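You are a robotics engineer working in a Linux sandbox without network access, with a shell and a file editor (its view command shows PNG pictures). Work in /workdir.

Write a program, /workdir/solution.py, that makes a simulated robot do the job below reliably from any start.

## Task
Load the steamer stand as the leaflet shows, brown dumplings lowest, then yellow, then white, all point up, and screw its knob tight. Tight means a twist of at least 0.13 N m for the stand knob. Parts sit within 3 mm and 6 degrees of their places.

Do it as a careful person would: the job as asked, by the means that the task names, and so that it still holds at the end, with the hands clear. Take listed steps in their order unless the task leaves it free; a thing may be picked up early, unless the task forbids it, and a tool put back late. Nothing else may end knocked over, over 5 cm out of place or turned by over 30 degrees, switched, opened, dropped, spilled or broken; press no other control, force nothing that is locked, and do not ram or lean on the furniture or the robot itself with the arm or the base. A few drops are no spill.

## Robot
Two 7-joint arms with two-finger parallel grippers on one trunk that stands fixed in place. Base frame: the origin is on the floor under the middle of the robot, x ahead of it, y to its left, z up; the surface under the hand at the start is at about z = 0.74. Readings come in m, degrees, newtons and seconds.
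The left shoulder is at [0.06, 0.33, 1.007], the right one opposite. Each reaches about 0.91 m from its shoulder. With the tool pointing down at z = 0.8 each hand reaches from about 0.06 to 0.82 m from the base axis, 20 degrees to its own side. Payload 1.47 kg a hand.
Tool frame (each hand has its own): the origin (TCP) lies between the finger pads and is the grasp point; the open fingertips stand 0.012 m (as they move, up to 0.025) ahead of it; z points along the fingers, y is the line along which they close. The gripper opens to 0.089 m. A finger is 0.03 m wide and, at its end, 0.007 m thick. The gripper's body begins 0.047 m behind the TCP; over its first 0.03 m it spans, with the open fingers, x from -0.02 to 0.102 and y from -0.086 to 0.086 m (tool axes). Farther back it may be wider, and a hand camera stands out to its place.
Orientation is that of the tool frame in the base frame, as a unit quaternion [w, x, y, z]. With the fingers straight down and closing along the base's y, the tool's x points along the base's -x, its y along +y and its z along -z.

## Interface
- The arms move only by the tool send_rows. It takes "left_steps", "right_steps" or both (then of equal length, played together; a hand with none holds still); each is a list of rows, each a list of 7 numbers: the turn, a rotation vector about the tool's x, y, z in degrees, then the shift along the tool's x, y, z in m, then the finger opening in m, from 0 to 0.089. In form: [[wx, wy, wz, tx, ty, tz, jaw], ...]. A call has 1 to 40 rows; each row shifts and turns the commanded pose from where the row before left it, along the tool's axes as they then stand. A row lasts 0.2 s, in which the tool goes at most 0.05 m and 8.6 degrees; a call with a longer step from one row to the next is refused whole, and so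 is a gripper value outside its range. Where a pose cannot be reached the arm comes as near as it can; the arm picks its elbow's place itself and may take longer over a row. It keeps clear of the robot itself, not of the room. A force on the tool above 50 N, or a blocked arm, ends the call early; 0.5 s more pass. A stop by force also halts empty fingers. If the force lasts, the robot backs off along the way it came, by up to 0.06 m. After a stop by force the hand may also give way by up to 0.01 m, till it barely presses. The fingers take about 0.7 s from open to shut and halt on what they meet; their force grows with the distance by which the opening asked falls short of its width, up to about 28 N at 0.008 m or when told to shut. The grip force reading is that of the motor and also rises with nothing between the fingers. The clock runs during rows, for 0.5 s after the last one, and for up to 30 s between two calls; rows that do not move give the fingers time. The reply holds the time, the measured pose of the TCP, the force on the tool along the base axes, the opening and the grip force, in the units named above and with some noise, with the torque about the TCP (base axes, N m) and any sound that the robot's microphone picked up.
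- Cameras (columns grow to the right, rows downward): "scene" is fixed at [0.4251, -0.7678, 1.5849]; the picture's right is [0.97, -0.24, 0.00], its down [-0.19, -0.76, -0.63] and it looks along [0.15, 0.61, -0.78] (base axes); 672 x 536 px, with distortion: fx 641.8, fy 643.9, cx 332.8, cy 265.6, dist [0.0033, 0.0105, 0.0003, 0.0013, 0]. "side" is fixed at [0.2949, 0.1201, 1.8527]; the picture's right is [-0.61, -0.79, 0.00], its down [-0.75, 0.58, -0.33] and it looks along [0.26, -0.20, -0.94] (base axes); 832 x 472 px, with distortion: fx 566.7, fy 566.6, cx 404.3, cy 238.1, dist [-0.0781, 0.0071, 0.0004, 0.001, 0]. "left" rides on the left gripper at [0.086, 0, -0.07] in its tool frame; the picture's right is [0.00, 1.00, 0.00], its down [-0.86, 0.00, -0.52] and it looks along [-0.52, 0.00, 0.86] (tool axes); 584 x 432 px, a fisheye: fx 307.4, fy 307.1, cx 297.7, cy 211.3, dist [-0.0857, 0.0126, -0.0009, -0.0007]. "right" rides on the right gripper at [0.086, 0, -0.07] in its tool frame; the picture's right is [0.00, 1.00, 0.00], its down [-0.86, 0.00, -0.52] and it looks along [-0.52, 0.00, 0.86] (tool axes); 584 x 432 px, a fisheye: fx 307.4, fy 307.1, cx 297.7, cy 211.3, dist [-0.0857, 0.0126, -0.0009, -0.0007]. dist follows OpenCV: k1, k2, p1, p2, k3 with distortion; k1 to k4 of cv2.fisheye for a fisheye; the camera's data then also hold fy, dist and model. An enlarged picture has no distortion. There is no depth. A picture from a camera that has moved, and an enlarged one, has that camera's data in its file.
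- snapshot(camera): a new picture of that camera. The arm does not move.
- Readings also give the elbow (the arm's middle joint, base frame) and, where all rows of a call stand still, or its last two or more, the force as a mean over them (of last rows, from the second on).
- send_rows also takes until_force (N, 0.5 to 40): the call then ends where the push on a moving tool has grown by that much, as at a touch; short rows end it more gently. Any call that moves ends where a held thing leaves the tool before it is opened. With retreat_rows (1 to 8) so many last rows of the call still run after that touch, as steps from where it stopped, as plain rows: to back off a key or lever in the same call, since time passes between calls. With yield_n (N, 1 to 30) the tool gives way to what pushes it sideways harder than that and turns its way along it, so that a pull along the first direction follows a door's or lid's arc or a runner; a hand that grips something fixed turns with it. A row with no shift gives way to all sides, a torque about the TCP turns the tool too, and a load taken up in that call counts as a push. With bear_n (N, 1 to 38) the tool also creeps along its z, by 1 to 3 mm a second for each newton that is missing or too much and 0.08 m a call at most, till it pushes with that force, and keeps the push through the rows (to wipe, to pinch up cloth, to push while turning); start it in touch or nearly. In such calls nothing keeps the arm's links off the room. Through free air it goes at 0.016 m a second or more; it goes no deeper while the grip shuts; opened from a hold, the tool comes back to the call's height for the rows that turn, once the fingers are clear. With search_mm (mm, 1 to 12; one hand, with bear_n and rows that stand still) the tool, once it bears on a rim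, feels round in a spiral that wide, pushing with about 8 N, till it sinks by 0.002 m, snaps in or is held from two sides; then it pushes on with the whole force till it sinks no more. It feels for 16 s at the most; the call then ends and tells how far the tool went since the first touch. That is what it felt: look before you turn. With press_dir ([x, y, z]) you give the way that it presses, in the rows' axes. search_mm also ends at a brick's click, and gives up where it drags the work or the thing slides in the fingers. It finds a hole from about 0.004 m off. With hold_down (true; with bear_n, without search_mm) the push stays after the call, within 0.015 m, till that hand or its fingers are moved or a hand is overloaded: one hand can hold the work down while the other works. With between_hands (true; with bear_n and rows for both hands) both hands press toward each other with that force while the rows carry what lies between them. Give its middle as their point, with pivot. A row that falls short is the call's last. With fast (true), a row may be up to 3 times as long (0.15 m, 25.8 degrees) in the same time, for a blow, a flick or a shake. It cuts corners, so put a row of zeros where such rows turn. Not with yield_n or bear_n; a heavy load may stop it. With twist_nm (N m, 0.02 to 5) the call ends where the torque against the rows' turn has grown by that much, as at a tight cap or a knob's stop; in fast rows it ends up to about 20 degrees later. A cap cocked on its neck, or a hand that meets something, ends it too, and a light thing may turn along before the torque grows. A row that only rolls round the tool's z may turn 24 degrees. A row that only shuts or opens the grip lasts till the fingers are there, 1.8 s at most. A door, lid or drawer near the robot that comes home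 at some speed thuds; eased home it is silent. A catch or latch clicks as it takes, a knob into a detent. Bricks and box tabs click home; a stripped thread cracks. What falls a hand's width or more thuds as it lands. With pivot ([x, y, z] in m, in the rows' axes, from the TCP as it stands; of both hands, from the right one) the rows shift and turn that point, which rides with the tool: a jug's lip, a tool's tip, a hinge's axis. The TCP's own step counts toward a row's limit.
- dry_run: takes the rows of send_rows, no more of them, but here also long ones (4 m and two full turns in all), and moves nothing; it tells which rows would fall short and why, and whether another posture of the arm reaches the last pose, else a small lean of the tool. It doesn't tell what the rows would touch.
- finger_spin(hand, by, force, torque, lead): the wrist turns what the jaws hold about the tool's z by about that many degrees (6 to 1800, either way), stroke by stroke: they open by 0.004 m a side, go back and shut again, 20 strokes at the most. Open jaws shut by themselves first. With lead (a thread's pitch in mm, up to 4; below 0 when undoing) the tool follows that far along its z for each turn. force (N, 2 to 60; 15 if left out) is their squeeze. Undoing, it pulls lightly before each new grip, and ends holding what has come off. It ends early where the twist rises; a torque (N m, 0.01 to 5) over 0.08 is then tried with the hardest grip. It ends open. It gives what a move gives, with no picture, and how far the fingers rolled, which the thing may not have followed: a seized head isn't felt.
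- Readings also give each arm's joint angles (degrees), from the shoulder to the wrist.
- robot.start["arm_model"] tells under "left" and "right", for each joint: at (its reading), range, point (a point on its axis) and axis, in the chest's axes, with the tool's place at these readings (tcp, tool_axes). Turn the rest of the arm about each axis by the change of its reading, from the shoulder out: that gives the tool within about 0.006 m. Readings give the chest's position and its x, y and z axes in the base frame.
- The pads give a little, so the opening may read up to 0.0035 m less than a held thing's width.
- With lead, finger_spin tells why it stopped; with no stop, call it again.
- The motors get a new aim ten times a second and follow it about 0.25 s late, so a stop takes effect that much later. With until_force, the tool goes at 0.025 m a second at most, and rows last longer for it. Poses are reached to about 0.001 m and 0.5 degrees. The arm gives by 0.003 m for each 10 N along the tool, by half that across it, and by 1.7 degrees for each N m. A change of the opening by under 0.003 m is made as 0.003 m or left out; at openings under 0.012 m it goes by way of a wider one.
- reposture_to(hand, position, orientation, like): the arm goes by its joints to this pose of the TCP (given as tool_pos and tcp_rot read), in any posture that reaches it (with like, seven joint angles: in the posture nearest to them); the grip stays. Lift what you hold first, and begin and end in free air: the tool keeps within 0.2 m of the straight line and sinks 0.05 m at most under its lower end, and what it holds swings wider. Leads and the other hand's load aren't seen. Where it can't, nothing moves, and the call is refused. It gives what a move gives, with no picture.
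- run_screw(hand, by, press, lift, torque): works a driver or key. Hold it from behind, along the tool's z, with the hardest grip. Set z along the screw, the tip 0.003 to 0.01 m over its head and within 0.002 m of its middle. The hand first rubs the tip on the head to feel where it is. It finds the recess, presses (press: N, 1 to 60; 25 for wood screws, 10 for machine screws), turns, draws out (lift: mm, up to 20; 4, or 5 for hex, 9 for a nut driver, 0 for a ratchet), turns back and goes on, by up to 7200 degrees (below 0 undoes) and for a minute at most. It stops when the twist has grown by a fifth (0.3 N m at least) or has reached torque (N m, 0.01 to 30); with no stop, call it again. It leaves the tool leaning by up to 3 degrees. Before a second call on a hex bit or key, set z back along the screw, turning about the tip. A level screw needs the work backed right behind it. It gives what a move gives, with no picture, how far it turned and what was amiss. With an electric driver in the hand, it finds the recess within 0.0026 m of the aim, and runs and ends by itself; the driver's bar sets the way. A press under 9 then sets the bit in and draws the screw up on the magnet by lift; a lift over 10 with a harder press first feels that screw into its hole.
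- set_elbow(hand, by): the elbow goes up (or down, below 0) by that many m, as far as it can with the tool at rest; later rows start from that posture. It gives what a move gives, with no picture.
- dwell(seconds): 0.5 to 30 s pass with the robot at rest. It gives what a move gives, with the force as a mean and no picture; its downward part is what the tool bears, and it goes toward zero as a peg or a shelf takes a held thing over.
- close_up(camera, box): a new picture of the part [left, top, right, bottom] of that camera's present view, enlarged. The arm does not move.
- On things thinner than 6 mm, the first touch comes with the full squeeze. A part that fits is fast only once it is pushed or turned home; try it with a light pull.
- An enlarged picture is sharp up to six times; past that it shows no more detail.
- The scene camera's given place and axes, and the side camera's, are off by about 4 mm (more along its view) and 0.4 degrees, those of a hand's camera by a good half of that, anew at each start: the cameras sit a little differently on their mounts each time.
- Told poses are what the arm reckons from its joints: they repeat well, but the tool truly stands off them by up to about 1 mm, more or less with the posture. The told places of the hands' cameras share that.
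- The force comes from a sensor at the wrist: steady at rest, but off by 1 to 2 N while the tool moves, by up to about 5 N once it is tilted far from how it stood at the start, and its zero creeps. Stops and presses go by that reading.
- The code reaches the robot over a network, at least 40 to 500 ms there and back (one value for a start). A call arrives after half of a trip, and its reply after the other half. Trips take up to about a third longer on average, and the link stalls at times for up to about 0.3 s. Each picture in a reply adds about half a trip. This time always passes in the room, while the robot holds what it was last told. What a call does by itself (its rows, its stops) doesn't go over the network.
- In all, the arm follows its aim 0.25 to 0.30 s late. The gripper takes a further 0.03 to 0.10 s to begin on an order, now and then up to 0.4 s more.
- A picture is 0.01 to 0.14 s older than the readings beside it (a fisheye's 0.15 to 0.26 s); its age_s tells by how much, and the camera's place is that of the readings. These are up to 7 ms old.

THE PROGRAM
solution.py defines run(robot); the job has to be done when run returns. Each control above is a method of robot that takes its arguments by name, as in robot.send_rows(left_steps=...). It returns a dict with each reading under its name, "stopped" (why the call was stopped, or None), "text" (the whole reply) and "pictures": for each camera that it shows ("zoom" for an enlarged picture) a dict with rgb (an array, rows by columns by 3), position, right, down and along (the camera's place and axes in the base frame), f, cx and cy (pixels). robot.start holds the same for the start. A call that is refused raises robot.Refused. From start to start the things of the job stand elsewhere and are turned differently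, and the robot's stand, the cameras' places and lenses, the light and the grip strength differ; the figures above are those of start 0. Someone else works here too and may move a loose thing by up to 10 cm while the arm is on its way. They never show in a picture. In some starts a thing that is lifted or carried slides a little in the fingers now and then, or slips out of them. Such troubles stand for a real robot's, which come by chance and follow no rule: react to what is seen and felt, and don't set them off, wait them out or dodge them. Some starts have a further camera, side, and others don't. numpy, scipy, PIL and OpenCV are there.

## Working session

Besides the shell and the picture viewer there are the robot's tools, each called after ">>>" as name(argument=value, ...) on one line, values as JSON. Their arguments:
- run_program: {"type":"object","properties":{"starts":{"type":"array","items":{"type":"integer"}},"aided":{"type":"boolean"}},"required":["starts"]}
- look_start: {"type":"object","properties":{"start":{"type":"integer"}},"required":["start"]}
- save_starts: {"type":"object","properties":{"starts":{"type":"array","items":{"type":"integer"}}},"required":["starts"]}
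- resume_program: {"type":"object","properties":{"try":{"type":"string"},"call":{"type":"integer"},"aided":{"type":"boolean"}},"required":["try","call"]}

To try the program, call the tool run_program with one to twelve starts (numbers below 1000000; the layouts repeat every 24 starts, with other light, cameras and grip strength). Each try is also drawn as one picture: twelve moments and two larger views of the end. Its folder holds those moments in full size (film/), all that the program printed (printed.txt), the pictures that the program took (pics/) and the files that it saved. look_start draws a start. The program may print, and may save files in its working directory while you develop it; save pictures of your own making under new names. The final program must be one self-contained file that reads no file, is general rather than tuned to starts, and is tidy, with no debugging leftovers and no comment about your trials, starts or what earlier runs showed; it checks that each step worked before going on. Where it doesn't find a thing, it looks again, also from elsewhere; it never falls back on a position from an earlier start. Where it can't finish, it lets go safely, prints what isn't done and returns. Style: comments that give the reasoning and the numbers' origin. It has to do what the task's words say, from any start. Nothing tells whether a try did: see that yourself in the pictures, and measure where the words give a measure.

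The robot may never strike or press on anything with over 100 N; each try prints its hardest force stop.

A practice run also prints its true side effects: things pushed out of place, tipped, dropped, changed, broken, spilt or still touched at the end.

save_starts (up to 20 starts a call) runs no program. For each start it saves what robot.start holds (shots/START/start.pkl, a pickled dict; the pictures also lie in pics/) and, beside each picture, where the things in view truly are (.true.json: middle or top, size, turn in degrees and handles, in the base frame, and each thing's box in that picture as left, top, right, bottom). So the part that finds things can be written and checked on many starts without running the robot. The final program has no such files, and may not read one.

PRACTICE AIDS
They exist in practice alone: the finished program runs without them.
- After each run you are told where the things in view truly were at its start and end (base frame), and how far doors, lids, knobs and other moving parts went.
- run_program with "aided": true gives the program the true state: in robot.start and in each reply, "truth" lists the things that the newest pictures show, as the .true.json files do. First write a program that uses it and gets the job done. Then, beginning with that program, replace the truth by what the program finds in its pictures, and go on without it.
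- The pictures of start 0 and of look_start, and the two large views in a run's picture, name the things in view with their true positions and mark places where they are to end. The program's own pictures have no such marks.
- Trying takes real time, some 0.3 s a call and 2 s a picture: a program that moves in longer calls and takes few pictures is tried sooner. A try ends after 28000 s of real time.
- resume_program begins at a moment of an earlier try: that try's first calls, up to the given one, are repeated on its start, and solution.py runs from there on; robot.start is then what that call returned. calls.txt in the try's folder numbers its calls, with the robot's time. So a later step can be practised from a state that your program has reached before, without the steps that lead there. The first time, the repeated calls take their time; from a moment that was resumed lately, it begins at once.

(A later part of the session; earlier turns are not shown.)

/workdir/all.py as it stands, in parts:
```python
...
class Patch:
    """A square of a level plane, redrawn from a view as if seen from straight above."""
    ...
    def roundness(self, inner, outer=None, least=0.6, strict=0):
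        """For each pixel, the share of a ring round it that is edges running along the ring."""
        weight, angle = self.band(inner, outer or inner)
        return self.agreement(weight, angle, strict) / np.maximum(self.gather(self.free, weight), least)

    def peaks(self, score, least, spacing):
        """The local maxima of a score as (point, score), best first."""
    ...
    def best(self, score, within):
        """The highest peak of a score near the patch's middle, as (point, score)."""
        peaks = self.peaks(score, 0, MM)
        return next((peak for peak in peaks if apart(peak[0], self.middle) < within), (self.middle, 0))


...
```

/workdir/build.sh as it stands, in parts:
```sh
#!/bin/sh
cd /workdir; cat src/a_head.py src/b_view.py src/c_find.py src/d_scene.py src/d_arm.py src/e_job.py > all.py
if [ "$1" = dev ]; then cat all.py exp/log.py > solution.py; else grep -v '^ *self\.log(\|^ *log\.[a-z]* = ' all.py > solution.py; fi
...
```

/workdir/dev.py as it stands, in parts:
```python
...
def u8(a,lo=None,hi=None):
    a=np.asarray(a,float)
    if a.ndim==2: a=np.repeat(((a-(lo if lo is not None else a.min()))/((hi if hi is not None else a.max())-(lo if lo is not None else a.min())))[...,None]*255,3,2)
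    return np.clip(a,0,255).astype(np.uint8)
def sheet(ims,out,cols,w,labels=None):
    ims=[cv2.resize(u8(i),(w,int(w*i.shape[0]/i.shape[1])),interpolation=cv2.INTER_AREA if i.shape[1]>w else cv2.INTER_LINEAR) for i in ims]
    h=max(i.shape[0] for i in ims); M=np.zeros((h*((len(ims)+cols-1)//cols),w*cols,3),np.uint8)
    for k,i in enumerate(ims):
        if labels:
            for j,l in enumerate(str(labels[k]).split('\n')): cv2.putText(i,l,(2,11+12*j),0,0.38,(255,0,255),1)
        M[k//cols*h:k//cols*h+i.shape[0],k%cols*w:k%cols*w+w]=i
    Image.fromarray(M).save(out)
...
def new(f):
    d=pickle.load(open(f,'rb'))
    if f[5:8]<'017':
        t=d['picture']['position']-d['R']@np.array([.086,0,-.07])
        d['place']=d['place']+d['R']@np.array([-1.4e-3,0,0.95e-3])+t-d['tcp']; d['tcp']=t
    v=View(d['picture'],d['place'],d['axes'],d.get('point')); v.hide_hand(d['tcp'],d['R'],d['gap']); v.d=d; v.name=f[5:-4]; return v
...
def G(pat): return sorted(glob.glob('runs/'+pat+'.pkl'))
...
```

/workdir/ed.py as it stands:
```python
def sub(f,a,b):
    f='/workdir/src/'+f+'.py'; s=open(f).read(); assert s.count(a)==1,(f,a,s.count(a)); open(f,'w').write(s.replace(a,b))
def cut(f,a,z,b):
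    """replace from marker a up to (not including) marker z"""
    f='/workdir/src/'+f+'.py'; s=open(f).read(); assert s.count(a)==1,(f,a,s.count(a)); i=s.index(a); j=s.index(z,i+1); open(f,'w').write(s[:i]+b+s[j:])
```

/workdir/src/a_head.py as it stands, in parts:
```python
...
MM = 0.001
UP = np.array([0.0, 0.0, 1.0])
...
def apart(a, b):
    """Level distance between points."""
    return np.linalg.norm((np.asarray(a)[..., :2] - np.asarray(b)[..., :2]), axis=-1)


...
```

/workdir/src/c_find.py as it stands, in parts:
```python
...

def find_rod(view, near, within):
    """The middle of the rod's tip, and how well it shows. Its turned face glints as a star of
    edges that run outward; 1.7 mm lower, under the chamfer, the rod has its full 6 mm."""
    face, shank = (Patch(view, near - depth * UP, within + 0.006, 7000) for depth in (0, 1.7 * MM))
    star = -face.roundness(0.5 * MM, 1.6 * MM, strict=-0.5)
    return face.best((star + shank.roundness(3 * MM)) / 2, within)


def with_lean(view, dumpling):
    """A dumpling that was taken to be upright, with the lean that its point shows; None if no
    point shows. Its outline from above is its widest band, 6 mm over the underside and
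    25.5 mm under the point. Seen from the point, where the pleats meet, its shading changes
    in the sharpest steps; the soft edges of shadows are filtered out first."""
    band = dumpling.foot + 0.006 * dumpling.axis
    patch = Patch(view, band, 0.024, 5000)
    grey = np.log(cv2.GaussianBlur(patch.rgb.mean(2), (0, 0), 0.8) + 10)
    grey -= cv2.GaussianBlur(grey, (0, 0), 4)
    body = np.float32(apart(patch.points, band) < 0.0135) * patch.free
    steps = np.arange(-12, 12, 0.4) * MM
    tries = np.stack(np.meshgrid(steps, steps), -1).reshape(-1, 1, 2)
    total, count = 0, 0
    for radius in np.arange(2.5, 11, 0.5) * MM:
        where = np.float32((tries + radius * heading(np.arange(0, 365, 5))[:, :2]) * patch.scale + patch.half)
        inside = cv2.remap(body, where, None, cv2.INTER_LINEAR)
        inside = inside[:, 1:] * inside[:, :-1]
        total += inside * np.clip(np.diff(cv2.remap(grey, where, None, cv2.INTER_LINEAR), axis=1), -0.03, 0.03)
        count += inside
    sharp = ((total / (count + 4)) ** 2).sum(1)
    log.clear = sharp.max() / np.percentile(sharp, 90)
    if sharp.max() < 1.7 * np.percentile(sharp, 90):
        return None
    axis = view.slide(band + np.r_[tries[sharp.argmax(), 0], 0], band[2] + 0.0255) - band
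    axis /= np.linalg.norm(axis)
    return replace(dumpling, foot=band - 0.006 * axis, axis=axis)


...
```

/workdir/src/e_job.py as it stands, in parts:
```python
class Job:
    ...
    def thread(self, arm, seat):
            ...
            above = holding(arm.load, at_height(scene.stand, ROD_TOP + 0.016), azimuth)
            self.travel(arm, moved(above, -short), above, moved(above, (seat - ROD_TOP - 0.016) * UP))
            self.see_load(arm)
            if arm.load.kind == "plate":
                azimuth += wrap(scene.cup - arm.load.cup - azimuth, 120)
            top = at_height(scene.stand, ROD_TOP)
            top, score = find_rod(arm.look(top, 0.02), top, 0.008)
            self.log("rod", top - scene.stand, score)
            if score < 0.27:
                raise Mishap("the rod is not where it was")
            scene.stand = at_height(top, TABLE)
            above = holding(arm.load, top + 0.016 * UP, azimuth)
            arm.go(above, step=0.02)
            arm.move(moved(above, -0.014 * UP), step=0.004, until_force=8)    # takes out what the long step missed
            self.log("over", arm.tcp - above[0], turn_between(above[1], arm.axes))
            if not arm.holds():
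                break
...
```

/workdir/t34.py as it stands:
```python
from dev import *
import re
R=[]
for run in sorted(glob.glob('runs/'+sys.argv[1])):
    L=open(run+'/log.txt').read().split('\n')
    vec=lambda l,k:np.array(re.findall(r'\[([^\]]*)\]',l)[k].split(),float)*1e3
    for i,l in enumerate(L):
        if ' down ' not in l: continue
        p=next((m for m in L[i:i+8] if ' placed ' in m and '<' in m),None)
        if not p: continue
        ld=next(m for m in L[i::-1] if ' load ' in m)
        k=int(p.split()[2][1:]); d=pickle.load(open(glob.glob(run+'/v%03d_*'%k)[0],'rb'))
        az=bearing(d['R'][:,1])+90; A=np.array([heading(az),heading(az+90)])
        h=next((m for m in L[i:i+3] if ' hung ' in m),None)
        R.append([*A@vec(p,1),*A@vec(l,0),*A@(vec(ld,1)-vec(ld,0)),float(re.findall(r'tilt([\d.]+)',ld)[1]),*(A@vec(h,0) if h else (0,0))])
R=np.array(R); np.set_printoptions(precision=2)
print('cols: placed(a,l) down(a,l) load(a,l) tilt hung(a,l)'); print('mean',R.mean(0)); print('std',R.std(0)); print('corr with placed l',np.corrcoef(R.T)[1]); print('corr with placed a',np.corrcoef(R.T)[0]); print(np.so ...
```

```bash
cd /workdir && for s in 49 53; do echo == $s; grep -n -B8 -A1 'MISHAP' runs/040_start$s/log.txt | cut -c1-220; done
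```

```text
== 49
34-91 162s v19 placed <brown [0.6639 0.0268 0.7565] s0.47 tilt0.6> [0.0004 -0.0017 0.0000] | truth brown dumpling [-0.1, -0.0, 0.2] tilt 0
35-92 164s v19 fetch <brown [0.4941 -0.0816 0.7440] s0.50 tilt0.0> 0.7828 right -15.2 45
36-98 178s v20 near fetch brown True [0.6078] [0.3000 0.2978 0.3526 0.5007] 3.2
37-98 178s v20 examine <brown [0.4927 -0.0838 0.7440] s0.61 tilt1.0> | truth brown dumpling [-0.5, 0.0, 0.7] tilt 0
38-101 184s v20 lowered [0.0008 -0.0011 0.0001] [-0.3000 0.2000 0.1000]
39-102 186s v20 closed 0.0281 17.7
40-103 186s v20 STOPPED stopped in row 1 (right hand): the held thing left the tool; the commanded pose is now the  measured one
41-103 186s v20 gripped [0.0006 -0.0011 0.0003] 0.0296 0.0000
42:105 189s v20 MISHAP the fingers did not get hold of the brown dumpling
43-141 233s v30 survey [0.6308 0.0449 0.7400] [[p [0.6820 0.2451] 1.0000] [p [0.5369 0.3110] 1.0000] [s [0.4727 -0.3069] 0.6358] [s [0.5388 -0.3066] 0.5033] [s [0.6045 -0.3061] 0.4740] [k [0.7899 -0.2071] 0.5385] [b [0.5
--
140-293 513s v57 fetch <yellow [0.6484 -0.2815 0.7440] s0.68 tilt0.0> 1.3414 right 19.7 45
141-299 524s v58 near fetch yellow True [0.8214] [0.1554 0.8723 1.0832 1.7303] 3.5
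142-299 524s v58 examine <yellow [0.6495 -0.2816 0.7440] s0.82 tilt0.6> | truth yellow dumpling [-0.5, -0.5, 0.7] tilt 0
143-302 530s v58 lowered [0.0015 -0.0001 0.0002] [-0.2000 0.3000 0.1000]
144-303 532s v58 STOPPED stopped in row 1 (right hand): the held thing left the tool; the commanded pose is now the  measured one
145-303 532s v58 closed 0.0300 1.7000
146-304 533s v58 STOPPED stopped in row 3 (right hand): the held thing left the tool; the commanded pose is now the  measured one
147-304 533s v58 gripped [0.0013 -0.0005 0.0005] 0.0312 0.0000
148:306 536s v58 MISHAP the fingers did not get hold of the yellow dumpling
149-342 579s v68 survey [0.6296 0.0438 0.7400] [[p [0.6818 0.2449] 1.0000] [s [0.4728 -0.3069] 0.6467] [s [0.6047 -0.3062] 0.4750] [k [0.7900 -0.2071] 0.5458] [y [0.6484 -0.2823] 0.6738] [w [0.4916 -0.1550] 0.7209] [w [0
--
294-557 938s v108 over [0.0002 -0.0007 -0.0140] [-0.1996 -0.3774 0.0194]
295-557 938s v108 feel 0.0020 [0.0000 0.0000 0.0000]
296-558 939s v108 feel -0.0002 [-0.1000 -0.6000 -0.1000]
297-559 941s v108 feel -0.0002 [-0.4000 -0.6000 2.0000]
298-560 942s v108 feel -0.0002 [-1.4000 -1.4000 4.8]
299-561 943s v108 feel -0.0002 [0.6000 0.1000 5.8]
300-562 945s v108 feel -0.0003 [-0.1000 -0.3000 8.6]
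301-563 946s v108 feel -0.0003 [-0.8000 -1.2000 11.2]
302:564 948s v108 MISHAP the knob did not go down the rod
303-605 1000s v118 survey [0.6294 0.0443 0.7400] [[k [0.7904 -0.2067] 0.5454]]
== 53
45-110 178s v22 down [0.0007 0.0002 0.0000] 0.0295 2.1
46-111 179s v22 fell (2.9 3.0 4.7) tilt0 0.0332 0.1000
47-114 182s v23 near off_cup brown True [0.4413] [0.2950 0.1627 0.4187 0.6442] 3.8
48-114 182s v23 placed <brown [0.6297 0.0918 0.7565] s0.44 tilt0.7> [-0.0015 0.0001 0.0000] | truth brown dumpling [1.6, -0.3, 0.2] tilt 0
49-115 184s v23 fetch <brown [0.7094 -0.2234 0.7440] s0.53 tilt0.0> 0.2864 right -5.7 45
50-118 191s v24 near fetch brown False [0.0000] [0.2950 0.1627 0.4187 0.6442] 0.0000
51-118 191s v24 examine None
52-121 195s v25 pose None None 1
53:121 195s v25 MISHAP the brown dumpling is not where it was seen
54-157 238s v35 survey [0.5955 0.1049 0.7400] [[p [0.5364 0.3649] 1.0000] [p [0.6790 0.4356] 1.0000] [s [0.4785 -0.2707] 0.6341] [s [0.6106 -0.2653] 0.4482] [s [0.5446 -0.2685] 0.4422] [k [0.7557 -0.0031] 0.3899] [b [0.6
--
159-315 488s v67 near fetch sleeve True [0.8504] [-0.0306 0.0012 0.4679 2.7] 0.0000
160-315 488s v67 examine <sleeve [0.5436 -0.2705 0.7440] s0.85 tilt0.0> | truth spacer sleeve [0.6, -0.5, 0.0] tilt 0
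161-318 493s v67 lowered [0.0007 -0.0003 -0.0004] [-0.8000 0.2000 -0.4000]
162-319 494s v67 closed 0.0160 23.7
163-320 495s v67 gripped [0.0007 -0.0005 -0.0003] 0.0160 23.5
164-324 501s v68 near see_load sleeve True [0.2371] [-0.0306 0.0012 0.4679 2.7] 0.0000
165-324 501s v68 load 0.0160 23.4 <sleeve [0.5880 0.0820 0.9146] s1.00 tilt0.1> <sleeve [0.5883 0.0818 0.9146] s0.24 tilt0.1> | truth spacer sleeve [-0.8, -0.2, -0.4] tilt 0
166-325 501s v69 rod [-0.0018 -0.0005 0.1590] 0.2631
167:325 501s v69 MISHAP the rod is not where it was
168-366 549s v79 survey [0.5951 0.1044 0.7400] [[p [0.6791 0.4359] 1.0000] [s [0.4785 -0.2707] 0.6009] [s [0.5439 -0.2682] 0.4313] [k [0.7558 -0.0031] 0.3869] [w [0.4915 -0.1175] 0.6884] [w [0.7599 -0.0615] 0.6361] [w [0
--
170-370 576s v80 near fetch sleeve True [0.8367] [-0.0358 0.0004 0.3113 2.6] 0.0000
171-370 576s v80 examine <sleeve [0.4776 -0.2734 0.7440] s0.84 tilt0.0> | truth spacer sleeve [0.6, -0.4, -0.0] tilt 0
172-373 581s v80 lowered [0.0004 0.0000 0.0009] [-0.7000 0.0000 -0.6000]
173-374 582s v80 closed 0.0155 23.7
174-375 583s v80 gripped [0.0005 -0.0001 0.0009] 0.0155 24.2
175-379 588s v81 near see_load sleeve True [0.2498] [-0.0358 0.0004 0.3113 2.6] 0.0000
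176-379 588s v81 load 0.0155 24.3 <sleeve [0.5857 0.0800 0.9156] s1.00 tilt0.1> <sleeve [0.5858 0.0799 0.9156] s0.25 tilt0.1> | truth spacer sleeve [-0.2, -0.1, -0.4] tilt 0
177-380 588s v82 rod [-0.0008 0.0013 0.1590] 0.2681
178:380 588s v82 MISHAP the rod is not where it was
179-421 636s v92 survey [0.5949 0.1044 0.7400] [[p [0.6789 0.4357] 1.0000] [s [0.4787 -0.2707] 0.6090] [s [0.5441 -0.2684] 0.4430] [k [0.7557 -0.0031] 0.3816] [w [0.4917 -0.1178] 0.6669] [w [0.5800 -0.1847] 0.6417] [w [0
```

```bash
cd /workdir && grep -h ' rod ' runs/03[3-9]_*/log.txt runs/040_*/log.txt | awk '{print $NF}' | sort -n | awk '{a[NR]=$1} END{for(i=1;i<=12;i++) printf "%s ",a[i]; print ""; print NR, a[int(NR*0.1)], a[int(NR/2)]}'; grep ' rod ' runs/040_start53/log.txt; sed -n 285,330p runs/040_start49/log.txt | cut -c1-250
cat > t40.py <<'E'
from dev import *
ims=[];lab=[]
for f in G('040_start53/v*_thread')+G('040_start49/v*_thread'):
    v=new(f)
    if v.d['half']!=0.02: continue
    top=v.d['point']
    t,s=find_rod(v,top,0.008)
    p=Patch(v,top,0.014,9000)
    im=u8(p.rgb).copy()
    c=(t-top)[:2]*p.scale+p.half
    cv2.circle(im,(int(c[0]),int(c[1])),int(.004*p.scale),(255,0,0),1)
    ims.append(im);lab.append(v.name[4:]+'\n%.2f'%s)
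sheet(ims,'o.png',6,230,lab)
E
python3 t40.py
```

```text
was was 0.2631 0.2681 0.2799 0.2809 0.3040 0.3073 0.3323 0.3360 0.3439 0.3450 
145 0.3485 0.4737
52 81s v13 rod [0.0004 0.0004 0.1590] 0.6248
199 310s v46 rod [0.0007 -0.0011 0.1590] 0.2809
228 355s v49 rod [-0.0021 0.0003 0.1590] 0.3875
325 501s v69 rod [-0.0018 -0.0005 0.1590] 0.2631
325 501s v69 MISHAP the rod is not where it was
380 588s v82 rod [-0.0008 0.0013 0.1590] 0.2681
380 588s v82 MISHAP the rod is not where it was
434 672s v95 rod [-0.0007 0.0011 0.1590] 0.3586
463 714s v98 rod [0.0001 -0.0009 0.1590] 0.3681
570 874s v120 rod [-0.0002 -0.0006 0.1590] 0.4625
602 919s v126 rod [0.0000 0.0005 0.1590] 0.4386
545 923s v106 feel 0.0004 [-0.1000 0.3000 0.1000]
546 925s v106 feel 0.0000 [0.2000 0.2000 0.8000]
547 926s v106 feel 0.0000 [-0.6000 -0.6000 3.5]
548 927s v106 feel -0.0001 [-0.6000 -1.0000 5.9]
549 929s v106 feel -0.0000 [-0.8000 -0.2000 7.1]
550 930s v106 feel -0.0001 [-0.3000 -0.6000 9.7]
554 934s v107 near see_load knob True [0.3641] [0.0107 0.0707 0.4470 0.4977] 0.0000
554 934s v107 load 0.0296 27.8 <knob [0.6129 0.0152 0.9150] s1.00 tilt0.2> <knob [0.6132 0.0151 0.9150] s0.36 tilt0.2> | truth white dumpling [16.1, -10.9, 69.0] tilt 0
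555 934s v108 rod [0.0001 0.0002 0.1590] 0.3556
557 938s v108 over [0.0002 -0.0007 -0.0140] [-0.1996 -0.3774 0.0194]
557 938s v108 feel 0.0020 [0.0000 0.0000 0.0000]
558 939s v108 feel -0.0002 [-0.1000 -0.6000 -0.1000]
559 941s v108 feel -0.0002 [-0.4000 -0.6000 2.0000]
560 942s v108 feel -0.0002 [-1.4000 -1.4000 4.8]
561 943s v108 feel -0.0002 [0.6000 0.1000 5.8]
562 945s v108 feel -0.0003 [-0.1000 -0.3000 8.6]
563 946s v108 feel -0.0003 [-0.8000 -1.2000 11.2]
564 948s v108 MISHAP the knob did not go down the rod
605 1000s v118 survey [0.6294 0.0443 0.7400] [[k [0.7904 -0.2067] 0.5454]]
605 1000s v118 fetch <knob [0.7904 -0.2067 0.7400] s0.55 tilt0.0> 0.0126 right -15.4 45
608 1028s v119 near fetch knob True [0.3810] [0.0127 0.0712 0.1625 0.2549] 0.0000
608 1028s v119 examine <knob [0.7914 -0.2062 0.7400] s0.38 tilt0.0>
617 1039s v122 pose <knob [0.7901 -0.2068 0.7400] s0.53 tilt0.0> 0.0000 3
620 1048s v122 lowered [0.0003 -0.0004 -0.0001] [0.5000 0.2000 0.4000]
621 1049s v122 closed 0.0300 27.6
622 1050s v122 gripped [0.0003 -0.0004 0.0000] 0.0300 27.7
626 1055s v123 near see_load knob True [0.4011] [0.0568 0.0570 0.4194 0.4467] 0.0000
626 1055s v123 load 0.0300 27.9 <knob [0.5959 0.0420 0.9157] s1.00 tilt0.3> <knob [0.5975 0.0417 0.9157] s0.40 tilt0.3> | truth white dumpling [0.5, 15.6, 69.7] tilt 0
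627 1055s v124 rod [-0.0019 0.0009 0.1590] 0.4026
629 1060s v124 over [0.0002 -0.0002 -0.0140] [0.1995 -0.0839 -0.0447]
629 1060s v124 feel 0.0020 [0.0000 0.0000 0.0000]
630 1061s v124 feel -0.0005 [0.5000 0.0000 0.3000]
631 1062s v124 feel -0.0012 [0.5000 -0.5000 0.1000]
632 1064s v124 feel -0.0034 [0.4000 -0.6000 0.2000]
633 1065s v124 feel -0.0040 [0.9000 -0.4000 0.0000]
634 1066s v124 feel -0.0062 [0.7000 -0.8000 0.1000]
635 1068s v124 seat 0.0005 [0.3000 -0.3000 0.9000] 0.0300
644 1082s v125 stack [0.6295 0.0441 0.7400] -146.4
645 1082s v126 near tighten knob True [0.2951] [-0.0027 0.0893 0.1476 0.2920] 0.0000
645 1082s v126 knob <knob [0.6297 0.0445 0.8910] s0.30 tilt0.0> [0.6295 0.0441 0.7400] | truth spacer sleeve [1.7, -1.5, 30.0] tilt 0
653 1101s v126 stroke 123.1 0.0293 [1.2000 -1.7000 2.0] -0.0200 -0.0300 [-96.0]
660 1115s v126 stroke 123.9 0.0293 [-2.3 -0.5000 4.6] -0.0300 -0.0400 [-98.0]
667 1129s v126 stroke 123.0 0.0296 [-3.9 4.1 9.9] -0.0200 -0.0400 [-98.0]
674 1144s v126 stroke 123.3 0.0296 [-1.4000 2.5 10.4] -0.0100 -0.0400 [-98.0]
681 1159s v126 stroke 123.1 0.0293 [-3.1 3.4 11.0] -0.0200 -0.0300 [-98.0]
688 1174s v126 stroke 123.3 0.0293 [-3.3 1.6000 11.7] 0.0000 -0.0300 [-98.0]
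```

View /workdir/o.png

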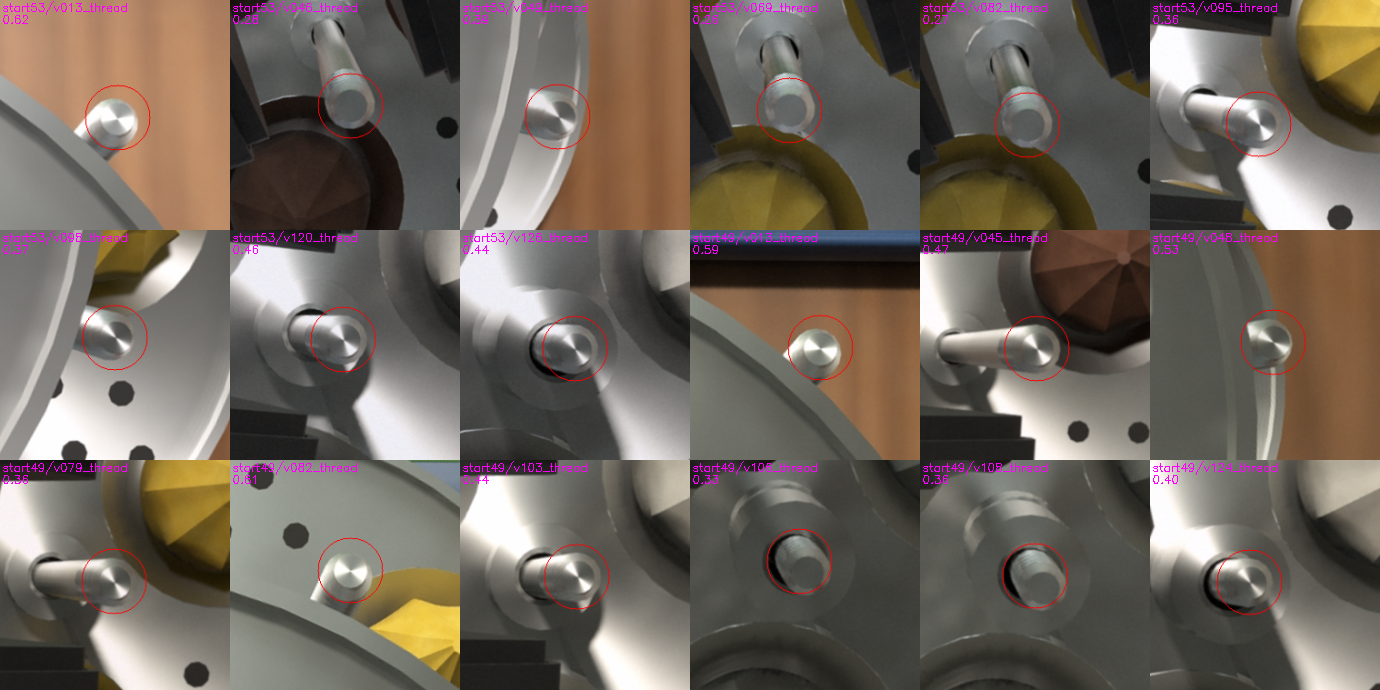

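```bash
cd /workdir && cat > t41.py <<'E'
from dev import *
import pickle,os
rows=[]
for f in G('03[3-9]_*/v*_thread')+G('040_*/v*_thread'):
    v=new(f)
    if v.d['half']!=0.02: continue
    top=v.d['point']
    face, shank = (Patch(v, top - depth * UP, 0.008 + 0.006, 7000) for depth in (0, 1.7 * MM))
    star = -face.roundness(0.5 * MM, 1.6 * MM, strict=-0.5)
    sh=shank.roundness(3*MM)
    old,s=face.best((star+sh)/2,0.008)
    c=np.round((old-top)[:2]*face.scale+face.half).astype(int)
    at=lambda S:S[c[1],c[0]]
    prof=[at(face.roundness(r*MM)) for r in (1.7,1.85,2.0,2.15,2.3,2.45)]
    rows.append((f,s,at(star),at(sh),prof))
    v.picture=None
pickle.dump(rows,open('rod.pk','wb'))
P=np.array([r[4] for r in rows]); st=np.array([r[2] for r in rows])
print(len(rows),P[st>.3].mean(0),P[st<.3].mean(0),(st<.3).sum())
for r in sorted(rows,key=lambda r:r[2])[:30]: print(r[0][5:-11],'%.2f %.2f %.2f'%r[1:4],np.round(r[4],2))
E
python3 t41.py
```

```text
143 [-0.3509  0.0409  0.2518  0.172  -0.0074  0.0106] [-0.0186  0.2685  0.3727  0.2304  0.0042  0.0283] 21
039_start36/v078 0.28 -0.17 0.73 [0.91 0.97 0.79 0.81 0.77 0.58]
040_start53/v046 0.28 -0.05 0.61 [0.48 0.72 0.71 0.47 0.12 0.02]
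040_start53/v069 0.26 -0.05 0.57 [0.38 0.65 0.65 0.48 0.13 0.01]
040_start53/v082 0.27 -0.03 0.57 [0.36 0.64 0.66 0.44 0.22 0.11]
040_start49/v106 0.33 0.02 0.64 [-0.04 -0.01 -0.08 -0.15 -0.14 -0.1 ]
040_start49/v108 0.36 0.09 0.62 [-0.03 -0.06 -0.09 -0.12 -0.05  0.06]
033_start24/v123 0.36 0.21 0.51 [-0.1   0.16  0.26  0.1  -0.21 -0.14]
033_start24/v120 0.34 0.22 0.47 [-0.12  0.12  0.23  0.04 -0.19 -0.21]
033_start24/v042 0.30 0.23 0.38 [-0.14  0.21  0.35  0.18 -0.03 -0.01]
033_start24/v097 0.31 0.23 0.38 [-0.12  0.2   0.34  0.17 -0.14 -0.16]
040_start48/v057 0.39 0.25 0.54 [-0.09  0.3   0.47  0.3   0.04  0.12]
034_start25/v049 0.35 0.27 0.42 [-0.19  0.17  0.35  0.2  -0.03  0.15]
040_start48/v080 0.41 0.27 0.54 [-0.16  0.25  0.43  0.3  -0.01 -0.08]
034_start25/v109 0.42 0.28 0.56 [-0.16  0.16  0.31  0.17 -0.13 -0.08]
034_start28/v049 0.36 0.28 0.44 [-0.18  0.2   0.38  0.22 -0.02  0.12]
040_start48/v033 0.42 0.29 0.56 [-0.14  0.29  0.5   0.38  0.19  0.28]
033_start25/v055 0.40 0.29 0.51 [-0.24  0.14  0.34  0.22  0.03  0.26]
033_start28/v150 0.43 0.29 0.56 [-0.16  0.18  0.34  0.15 -0.18 -0.08]
033_start27/v042 0.35 0.29 0.41 [-0.26  0.09  0.3   0.19  0.05  0.08]
034_start25/v106 0.42 0.29 0.55 [-0.21  0.12  0.29  0.17 -0.17 -0.21]
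034_start30/v147 0.41 0.30 0.52 [-0.18  0.14  0.3   0.12 -0.17 -0.14]
034_start29/v121 0.41 0.30 0.52 [-0.22  0.14  0.32  0.14 -0.21 -0.13]
033_start27/v087 0.42 0.31 0.53 [-0.23  0.13  0.32  0.17 -0.21 -0.18]
033_start27/v063 0.36 0.31 0.41 [-0.25  0.17  0.39  0.25 -0.06 -0.02]
034_start25/v072 0.38 0.31 0.45 [-0.22  0.18  0.36  0.21 -0.05 -0.02]
034_start30/v056 0.34 0.31 0.36 [-0.15  0.26  0.42  0.22 -0.04 -0.01]
034_start30/v033 0.38 0.31 0.43 [-0.17  0.2   0.34  0.15 -0.09  0.04]
033_start27/v089 0.42 0.31 0.52 [-0.25  0.09  0.29  0.16 -0.13 -0.18]
033_start28/v147 0.43 0.32 0.54 [-0.19  0.17  0.32  0.14 -0.23 -0.1 ]
033_start27/v084 0.42 0.32 0.52 [-0.29  0.07  0.25  0.16 -0.14 -0.19]
```

```bash
cd /workdir && cat > t41.py <<'E'
from dev import *
import pickle,os
rows=[];ims=[];lab=[]
for f in G('03[3-9]_*/v*_thread')+G('040_*/v*_thread'):
    v=new(f)
    if v.d['half']!=0.02: continue
    top=v.d['point']
    face, shank = (Patch(v, top - depth * UP, 0.008 + 0.006, 7000) for depth in (0, 1.7 * MM))
    star = -face.roundness(0.5 * MM, 1.6 * MM, strict=-0.5)
    sh=shank.roundness(3*MM); e=face.roundness(2*MM)
    out=[]
    for S in ((star+sh)/2,(star+sh+e)/3,(np.maximum(star,e)+sh)/2,(np.maximum(star,0)+sh+e)/3):
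        pk=[p for p in face.peaks(S,0,MM) if apart(p[0],top)<.008]
        out.append((pk[0][0],pk[0][1],pk[1][1] if len(pk)>1 else 0))
    rows.append((f,out))
for k in range(4):
    s=np.array([r[1][k][1] for r in rows]); s2=np.array([r[1][k][2] for r in rows]); d=np.array([apart(r[1][k][0],r[1][0][0]) for r in rows])*1e3
    print(k,'best',np.sort(s)[:5].round(2),'second',np.sort(s2)[-5:].round(2),'margin',np.sort(s-s2)[:6].round(2),'shift',np.sort(d)[-6:].round(2))
E
python3 t41.py
```

```text
0 best [0.26 0.27 0.28 0.28 0.3 ] second [0.28 0.3  0.33 0.34 0.38] margin [0.02 0.07 0.08 0.1  0.1  0.11] shift [0. 0. 0. 0. 0. 0.]
1 best [0.28 0.29 0.3  0.31 0.31] second [0.3  0.31 0.33 0.34 0.39] margin [0.07 0.08 0.08 0.08 0.09 0.09] shift [0.14 0.14 0.2  0.21 1.62 1.7 ]
2 best [0.35 0.35 0.36 0.36 0.36] second [0.48 0.48 0.48 0.49 0.51] margin [0.   0.   0.   0.   0.01 0.01] shift [2.95 3.03 3.04 3.06 5.82 7.86]
3 best [0.28 0.29 0.3  0.31 0.31] second [0.36 0.37 0.37 0.37 0.39] margin [0.01 0.01 0.01 0.03 0.04 0.05] shift [0.2  0.21 1.61 1.69 2.64 5.82]
```

```bash
cd /workdir && sed -i 's|for S in (.*):|for S in ((star+sh+e)/3,(1.5*star+sh+e)/3.5,(star+sh+.7*e)/2.7,(star+.7*sh+.7*e)/2.4):|' t41.py && python3 t41.py
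```

```text
0 best [0.28 0.29 0.3  0.31 0.31] second [0.3  0.31 0.33 0.34 0.39] margin [0.07 0.08 0.08 0.08 0.09 0.09] shift [0. 0. 0. 0. 0. 0.]
1 best [0.28 0.28 0.29 0.31 0.31] second [0.24 0.27 0.27 0.28 0.34] margin [0.08 0.09 0.12 0.12 0.14 0.14] shift [0.02 0.02 0.02 0.03 0.03 0.03]
2 best [0.3  0.31 0.31 0.31 0.31] second [0.29 0.29 0.31 0.34 0.39] margin [0.07 0.08 0.09 0.1  0.1  0.12] shift [0.02 0.03 0.03 0.03 0.03 0.03]
3 best [0.28 0.28 0.3  0.3  0.31] second [0.25 0.27 0.28 0.29 0.35] margin [0.09 0.1  0.11 0.12 0.13 0.14] shift [0.02 0.02 0.02 0.02 0.02 0.03]
```

```bash
cd /workdir && python3 - <<'E'
from ed import *
cut('src/c_find.py','def find_rod(view','def with_lean','''def find_rod(view, near, within):
    """The middle of the rod's tip, and how well it shows. Its turned face, 4 mm wide, glints as
    a star of edges that run outward; in the hand's shadow only its outline is left. 1.7 mm
    lower, under the chamfer, the rod has its full 6 mm."""
    face, shank = (Patch(view, near - depth * UP, within + 0.006, 7000) for depth in (0, 1.7 * MM))
    star = -face.roundness(0.5 * MM, 1.6 * MM, strict=-0.5)
    return face.best((1.5 * star + face.roundness(2 * MM) + shank.roundness(3 * MM)) / 3.5, within)


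''')
sub('src/e_job.py','if score < 0.27:','if score < 0.22:')
E
cat ed.py; grep -n -A12 'def find_rod' src/c_find.py; python3 t33.py '040_*' | tail -12; python3 t34.py '040_*' | tail -20; grep -h -B3 -A2 ' nudge ' runs/040_*/log.txt | grep -v ' near ' | cut -c1-170 | head -60
```

```text
def sub(f,a,b):
    f='/workdir/src/'+f+'.py'; s=open(f).read(); assert s.count(a)==1,(f,a,s.count(a)); open(f,'w').write(s.replace(a,b))
def cut(f,a,z,b):
    """replace from marker a up to (not including) marker z"""
    f='/workdir/src/'+f+'.py'; s=open(f).read(); assert s.count(a)==1,(f,a,s.count(a)); i=s.index(a); j=s.index(z,i+1); open(f,'w').write(s[:i]+b+s[j:])
164:def find_rod(view, near, within):
165-    """The middle of the rod's tip, and how well it shows. Its turned face glints as a star of
166-    edges that run outward; 1.7 mm lower, under the chamfer, the rod has its full 6 mm."""
167-    face, shank = (Patch(view, near - depth * UP, within + 0.006, 7000) for depth in (0, 1.7 * MM))
168-    star = -face.roundness(0.5 * MM, 1.6 * MM, strict=-0.5)
169-    return face.best((star + shank.roundness(3 * MM)) / 2, within)
170-
171-
172-def with_lean(view, dumpling):
173-    """A dumpling that was taken to be upright, with the lean that its point shows; None if no
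174-    point shows. Its outline from above is its widest band, 6 mm over the underside and
175-    25.5 mm under the point. Seen from the point, where the pleats meet, its shading changes
176-    in the sharpest steps; the soft edges of shadows are filtered out first."""
runs/040_start49
[[ -2.1  -0.4  -0.3   0.3  -0.5   0.1  -0.5  -0.4   0.5]
 [  0.2  -1.   -0.7  -0.3  -1.5   0.7   1.6   1.8   0.4]
 [ -1.9  -0.4  -0.4  -0.   -0.   -0.1  -1.7  -0.    0.6]
 [  0.5  -0.3   0.6  -0.1  -0.6   1.1   1.2   1.6   1.1]
 [ 80.2 -80.1  29.9 -80.   80.1  30.2 -75.2  65.3 -30.1]]
runs/040_start53
[[ -1.3   1.1  -1.9   0.3  -0.1  -0.1  -1.    0.4   0. ]
 [  2.7   1.7  -0.1  -0.   -0.2   2.1   1.6  -0.7   3.1]
 [ -1.    0.6  -1.5   0.8  -0.1  -0.4  -1.3  -0.1   0.5]
 [  2.1   1.4  -0.4   0.7  -0.3   1.3   2.   -0.3   1.5]
 [-64.6  74.9 -29.9 -65.1  79.7 -29.9 -80.   79.9 -30.2]]
cols: placed(a,l) down(a,l) load(a,l) tilt hung(a,l)
mean [-0.19  0.58 -0.04 -0.    0.18 -0.36  0.67  0.    0.  ]
std [0.74 0.78 0.37 0.42 0.38 0.19 0.34 0.   0.  ]
corr with placed l [-0.06  1.    0.06  0.19 -0.    0.1   0.38   nan   nan]
corr with placed a [ 1.   -0.06  0.53 -0.13 -0.19 -0.15 -0.06   nan   nan]
[0.1 0.1 0.3 0.3 0.3 0.4 0.4 0.4 0.5 0.6 0.6 0.6 0.7 0.8 0.8 0.9 1.  1.  1.  1.1 1.2 1.2 1.3 1.4 1.5 1.5 1.5 1.6 1.6 1.6 1.6 1.6 2.  2.1 2.3 2.4]
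213 416s v40 fell (-1.3 -0.0 4.4) tilt0 0.0336 0.1000
216 419s v41 placed <yellow [0.6771 -0.0894 0.8005] s0.55 tilt1.0> [0.0013 -0.0009 0.0000] | truth yellow dumpling [0.4, 0.6, 0.2] tilt 0
218 424s v41 nudge (-1.4 -0.1 5.4) tilt0 0.0304 0.0000
221 428s v42 placed <yellow [0.6759 -0.0897 0.8005] s0.55 tilt0.6> [0.0001 -0.0012 0.0000] | truth yellow dumpling [-0.3, 0.2, 0.2] tilt 0
--
83 151s v17 fell (1.4 -0.2 4.9) tilt0 0.0334 0.0000
86 154s v18 placed <brown [0.6637 0.0265 0.7565] s0.46 tilt0.4> [0.0002 -0.0020 0.0000] | truth brown dumpling [0.7, -0.4, 0.2] tilt 0
88 159s v18 nudge (-0.2 -0.1 3.8) tilt0 0.0304 0.0000
91 162s v19 placed <brown [0.6639 0.0268 0.7565] s0.47 tilt0.6> [0.0004 -0.0017 0.0000] | truth brown dumpling [-0.1, -0.0, 0.2] tilt 0
--
445 766s v86 fell (1.3 0.6 4.8) tilt0 0.0331 0.0000
448 769s v87 placed <white [0.6248 0.0844 0.8445] s0.51 tilt0.7> [-0.0006 0.0020 0.0000] | truth white dumpling [-1.1, 0.2, 0.2] tilt 0
450 774s v87 nudge (0.2 0.8 4.8) tilt0 0.0312 0.0000
453 777s v88 placed <white [0.6252 0.0844 0.8445] s0.51 tilt0.8> [-0.0002 0.0020 0.0000] | truth white dumpling [-0.9, 0.2, 0.2] tilt 0
--
83 134s v17 fell (-0.5 1.9 4.3) tilt0 0.0323 0.0000
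86 137s v18 placed <brown [0.5895 0.1453 0.7565] s0.51 tilt0.8> [-0.0001 0.0023 0.0000] | truth brown dumpling [0.3, 0.4, 0.2] tilt 0
88 141s v18 nudge (-0.5 0.2 4.8) tilt0 0.0304 0.1000
91 144s v19 placed <brown [0.5890 0.1440 0.7565] s0.51 tilt0.5> [-0.0006 0.0010 0.0000] | truth brown dumpling [-0.1, 1.0, 0.2] tilt 0
--
494 764s v102 fell (-0.4 0.8 4.9) tilt1 0.0336 0.0000
497 768s v103 placed <white [0.5903 0.1450 0.8445] s0.58 tilt0.1> [0.0002 0.0024 0.0000] | truth white dumpling [0.2, 1.0, 0.3] tilt 1
499 772s v103 nudge (-0.6 1.0 4.8) tilt1 0.0312 0.0000
502 774s v104 placed <white [0.5898 0.1450 0.8445] s0.54 tilt0.6> [-0.0003 0.0025 0.0000] | truth white dumpling [-0.4, 1.0, 0.2] tilt 0
--
542 841s v111 fell (-0.7 1.3 3.9) tilt0 0.0332 0.1000
545 844s v112 placed <white [0.5661 0.0837 0.8445] s0.42 tilt1.1> [0.0003 0.0016 0.0000] | truth white dumpling [0.8, -0.2, 0.2] tilt 0
547 848s v112 nudge (-1.2 1.0 4.3) tilt0 0.0312 0.1000
550 851s v113 placed <white [0.5663 0.0835 0.8445] s0.46 tilt0.6> [0.0004 0.0014 0.0000] | truth white dumpling [1.2, 0.6, 0.2] tilt 0Traceback (most recent call last):
  File "<stdin>", line 2, in <module>
  File "/workdir/ed.py", line 5, in cut
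    f='/workdir/src/'+f+'.py'; s=open(f).read(); assert s.count(a)==1,(f,a,s.count(a)); i=s.index(a); j=s.index(z,i+1); open(f,'w').write(s[:i]+b+s[j:])
                                 ~~~~^^^
FileNotFoundError: [Errno 2] No such file or directory: '/workdir/src/src/c_find.py.py'
numpy/lib/_function_base_impl.py:3065: RuntimeWarning: invalid value encountered in divide
  c /= stddev[:, None]
numpy/lib/_function_base_impl.py:3066: RuntimeWarning: invalid value encountered in divide
  c /= stddev[None, :]
```

```bash
cd /workdir && grep -h ' twists \| stroke ' runs/040_*/log.txt | cut -c1-330 | grep -B2 twists
```

```text
520 805s v86 stroke 123.5 0.0296 [-1.4000 2.0 13.9] 0.0100 0.0000 [-74.0]
527 816s v86 stroke -64.3 0.0292 [0.2000 0.2000 1.6000] -0.0600 0.0000 [-74.0]
534 826s v86 twists [0 0 0.1200 0.1600 0.1700 0.2000 0.2200 0.2700] [-2.9 2.1 18.5] [-76.0]
--
509 978s v85 stroke 123.2 0.0292 [-4.3 -0.4000 14.4] 0.0300 0.0000 [-100.0]
516 992s v85 stroke -82.9 0.0296 [-0.7000 0.6000 1.7000] -0.0700 -0.0100 [-100.0]
531 1018s v85 twists [0 0 0.0700 0.0800 0.1100 0.1100 0.0800 0.0900 0.1000 0.1200 0.1400 0.1800 0.1900 0.2200 0.2300 0.2600] [-3.4 1.2000 16.4] [-102.0]
--
702 1202s v126 stroke 123.2 0.0296 [-5.0 3.6 12.6] 0.0100 -0.0200 [-99.0]
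709 1213s v126 stroke -82.8 0.0296 [-0.8000 0.2000 0.4000] -0.1100 -0.0300 [-99.0]
723 1235s v126 twists [0 0 0.0300 0.0500 0.0800 0.0900 0.0900 0.0700 0.1500 0.1400 0.1600 0.1800 0.1900 0.2300 0.2600] [-3.4 1.7000 18.8] [-100.0]
--
635 974s v128 stroke 120.7 0.0295 [-2.2 2.5 8.7] 0.0300 0.0100 [-8.0]
642 986s v128 stroke 20.1 0.0295 [-0.3000 1.1000 0.3000] 0.0100 0.0200 [-8.0]
683 1043s v128 twists [0 0 -0.0300 0.0100 0.0100 0.0100 0.0000 0.0100 0.0100 0.0000 0.0100 0.0100 0.0000 0.0100 0.0100 0.0200 0.0100 0.0100 -0.0100 -0.0300 0.0200 0.0000 0.0000 0.0100 0.0000 -0.0200 0.0100 0.0000 0.0200 0.0000 0.0100 0.0200 -0.0100 -0.0100 0.0100 0.0000 -0.0100 0.0100 0.0100 0.0100 0.0000 0.0100] [-1.0000 2.6 19
--
718 1112s v128 stroke 120.5 0.0295 [-1.9000 2.7 14.4] 0.0400 0.0100 [-11.0]
725 1122s v128 stroke -97.9 0.0295 [-0.8000 0.6000 1.1000] -0.0400 0.0200 [-9.0]
737 1138s v128 twists [0 0 0.1100 0.1200 0.1000 0.0700 0.1400 0.1800 0.2100 0.2100 0.2500 0.2100 0.3300] [-2.8 2.1 19.3] [-12.0]
```

```bash
cd /workdir && python3 - <<'E'
from ed import *
cut('c_find','def find_rod(view','def with_lean','''def find_rod(view, near, within):
    """The middle of the rod's tip, and how well it shows. Its turned face, 4 mm wide, glints as
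    a star of edges that run outward; in the hand's shadow only its outline is left. 1.7 mm
    lower, under the chamfer, the rod has its full 6 mm."""
    face, shank = (Patch(view, near - depth * UP, within + 0.006, 7000) for depth in (0, 1.7 * MM))
    star = -face.roundness(0.5 * MM, 1.6 * MM, strict=-0.5)
    return face.best((1.5 * star + face.roundness(2 * MM) + shank.roundness(3 * MM)) / 3.5, within)


''')
sub('e_job','if score < 0.27:','if score < 0.22:')
E
ls -t exp | head -12; for s in 24 27 29; do tail -3 runs/031_start$s/calls.txt | cut -c1-200; done; ls runs/031_start24 | head -50 | tr '\n' ' '; cat exp/$(ls -t exp | grep -v log | head -1)
```

```text
log.py
k2.py
k1.py
s3.py
m1.py
s2.py
s1.py
g2.py
g3.py
g1.py
c1.py
e10.py
343 661.7 s close_up
344 662.1 s dry_run
345 665.1 s send_rows
356 644.9 s dry_run
357 648.1 s send_rows
358 650.0 s reposture_to
346 590.9 s close_up
347 591.0 s dry_run
348 594.1 s send_rows
calls.txt film film.png log.txt pics printed.txt solution.py v001_survey.pkl v002_survey.pkl v003_survey.pkl v004_survey.pkl v005_survey.pkl v006_survey.pkl v007_survey.pkl v008_survey.pkl v009_survey.pkl v010_survey.pkl v011_mess.pkl v012_mess.pkl v013_mess.pkl v014_mess.pkl v015_mess.pkl v016_mess.pkl v017_mess.pkl v018_mess.pkl v019_mess.pkl v020_mess.pkl v021_high.pkl v022_hover.pkl v023_high.pkl v024_hover.pkl v025_high.pkl v026_hover.pkl v027_high.pkl v028_hover.pkl v029_high.pkl v030_hover.pkl v031_high.pkl v032_hover.pkl v033_high.pkl v034_hover.pkl v035_high.pkl v036_hover.pkl v037_high.pkl v038_hover.pkl 
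def run(robot):
    a=Arm(robot,'left'); d=_pk.load(open('/workdir/runs/034_start30/v074_thread.pkl','rb')) if False else None
    def T(r): return [(t['name'][-5:],t['centre'],t['tilt']) for t in r['truth'] if 'stand' in t['name'] or ('plate' in t['name'] and t['centre'][2]>.85)]
    r=robot.snapshot(camera='left'); print(a.tcp,a.joints,T(r)); a.jaw=0
    robot.close_up(camera='left',box=[262,180,332,250])
    for k in range(8):
        ok=a.move(moved(a.pose,-.002*UP),step=.002,until_force=8); r=robot.snapshot(camera='left'); print(ok,a.tcp,a.force,a.torque,T(r)[-1])
        if not ok: break
    robot.close_up(camera='left',box=[262,180,332,250])
```

```bash
cd /workdir && cat exp/m1.py; for s in 24 27 29; do echo; cat runs/031_start$s/printed.txt | tail -12 | cut -c1-250; done; python3 - <<'E'
from dev import *
for s in (24,27,29):
    v=new(G('031_start%d/v*'%s)[-1]); 
    T={}
    for f in G('031_start%d/v*_mess'%s):
        for t in new(f).d['truth']:
            T[(t['name'],tuple(np.round(t['centre'],2)))]=t['tilt']
    print(s,[(k[0][:6],float(k[1][0]),float(k[1][1]),float(k[1][2]),x) for k,x in T.items() if x>5])
E
```

```text
def run(robot):
    try: run2(robot)
    except Mishap as e: print(e)
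def run2(robot):
    r=_Spy(robot); job=Job(r); arm=job.right
    for a in job.arms: a.calibrate(robot.start["pictures"][a.side])
    for a in job.arms: a.move((at_height(a.tcp,1.1),a.axes)); a.reposture(*job.parked(a))
    job.survey(); S=job.scene
    def T(): return arm.reply.get('truth') or robot.start['truth']
    L=job.left; job.use(L)
    for n in range(8):
        t=[t for t in (L.reply.get('truth') or robot.start['truth']) if 'plate' in t['name']]; t=t[n%len(t)]
        if t['tilt']>3: continue
        c=np.array(t['centre']); az=bearing(c-L.shoulder); L.jaw=.03
        pose=corner_pose(c+.0025*UP,az,.0156); L.move((at_height(L.tcp,.86),L.axes),moved(pose,.05*UP))
        if not L.move(pose,step=.01,until_force=4): L.move(moved(pose,.05*UP)); continue
        L.grip(0); off=c-L.tcp; t0=L.reply['time_s']; tl=0
        for k,d in enumerate([(0,0,.04),(0,-.05,.04),(0,-.05,.15),(0,0,.04)]*3):
            ok=L.move(moved(pose,np.array(d)),step=.015)
            u=min([u for u in L.reply['truth'] if 'plate' in u['name']],key=lambda u:np.linalg.norm(u['centre']-L.tcp-off)); e=(u['centre']-L.tcp-off)*1e3
            if not ok or np.linalg.norm(e)>1.8 or abs(u['tilt']-tl)>1: _log('PLATE',n,k,L.reply['time_s']-t0,str(np.round(e)),u['tilt'],L.gap); off=u['centre']-L.tcp; tl=u['tilt']
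            if L.gap<.01: break
        else: L.move((at_height(pose[0],c[2]-off[2]+.001),pose[1]),step=.015)
        L.grip(.03); L.move((at_height(L.tcp,.86),L.axes))
    T0=robot.start['truth']; rng=np.random.default_rng(int(T0[0]['centre'][0]*1000))
    K={645:(.648,-.454),551:(.7405,-.4128)}.get(int(round(T0[0]['centre'][0]*1000)))
    kn=[p for p in S.parts if p.kind=='knob']
    K=K or (kn[0].foot[:2] if kn else None)
    todo=[('knob',np.array([*K,0]))] if K is not None else []
    for name,c in (('sleeve',2),('brown',3),('white',2),('yellow',1)):
        todo+=[(name,np.array(t['centre'])) for t in T0 if name in t['name']][:c]
    spots=[]
    for kind,c in todo:
        foot=at_height(c,S.floor(c)); sh=SHAPES[kind]; az=bearing(foot-arm.shoulder)
        job.use(arm); arm.jaw=sh.width+.015
        pose=corner_pose(foot+.003*UP-.004*heading(az),az,sh.width,55)
        job.travel(arm,moved(pose,.06*UP))
        if kind!='knob' and min(apart(t['centre'],c) for t in T())>.004: continue
        if not arm.move(pose,step=.01,until_force=4): arm.move(moved(pose,.05*UP)); continue
        arm.grip(sh.jaw); arm.send([[0,0,0,0,0,0,sh.jaw]]*2); mid=arm.axes.T@(foot+.013*UP-arm.tcp)
        for _ in range(3000):
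            P=np.array([rng.uniform(.48,.72),rng.uniform(-.54,.05),.775]); R=tool_axes(bearing(P-arm.shoulder)+rng.uniform(-70,70),-25)
            if arm.strain((P+.09*UP,R))>.7: continue
            if all(apart(P,t['centre'])>(.14 if 'stand' in t['name'] or 'plate' in t['name'] else .065) for t in T()) and all(apart(P,s)>.08 for s in spots) and clearance(np.array([[*P,0.05]]),S.leaflet)>.04: break
        spots.append(P)
        arm.move(moved(pose,.08*UP),(P-R@mid+.07*UP,R),(P-R@mid,R))
        arm.grip(sh.width+.02); arm.move(moved(arm.pose,.06*UP)); _log('mess',kind,P)
    job.park(arm); _TAG[0]='mess'; job.survey()
    todo=[np.array(t['centre']) for t in T() if t['tilt']>30 and t['centre'][2]>.74]+([spots[0]] if K is not None else [])
    for k,c in enumerate(todo):
        c=at_height(c,.755); az=bearing(c-arm.shoulder); job.use(arm); arm.jaw=.07
        _TAG[0]='high'; job.travel(arm,(at_height(c-.04*heading(az),.95),tool_axes(az,35))); arm.look(c,.1)
        _TAG[0]='hover'; arm.move(corner_pose(c+.05*UP,az,.03)); arm.look(c,.06)
    job.park(arm)



24 [('brown ', 0.51, -0.09, 0.75, 130), ('brown ', 0.49, -0.18, 0.76, 99), ('brown ', 0.53, -0.44, 0.76, 130), ('spacer', 0.67, -0.45, 0.75, 90), ('yellow', 0.66, -0.27, 0.76, 130), ('spacer', 0.52, 0.01, 0.75, 90), ('white ', 0.64, -0.54, 0.75, 130), ('white ', 0.67, -0.36, 0.76, 130)]
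27 [('brown ', 0.51, -0.51, 0.75, 130), ('brown ', 0.5, -0.39, 0.76, 130), ('brown ', 0.56, -0.24, 0.76, 130), ('spacer', 0.58, -0.33, 0.75, 90), ('yellow', 0.65, -0.25, 0.76, 130), ('spacer', 0.64, -0.17, 0.75, 90), ('white ', 0.71, -0.35, 0.75, 130), ('white ', 0.68, -0.48, 0.75, 130)]
29 [('brown ', 0.66, -0.42, 0.75, 130), ('brown ', 0.51, -0.5, 0.75, 130), ('brown ', 0.53, -0.28, 0.76, 130), ('spacer', 0.72, -0.34, 0.75, 90), ('yellow', 0.59, -0.1, 0.76, 130), ('spacer', 0.55, -0.42, 0.75, 180), ('white ', 0.5, -0.02, 0.76, 130), ('white ', 0.65, -0.19, 0.76, 130)]
```

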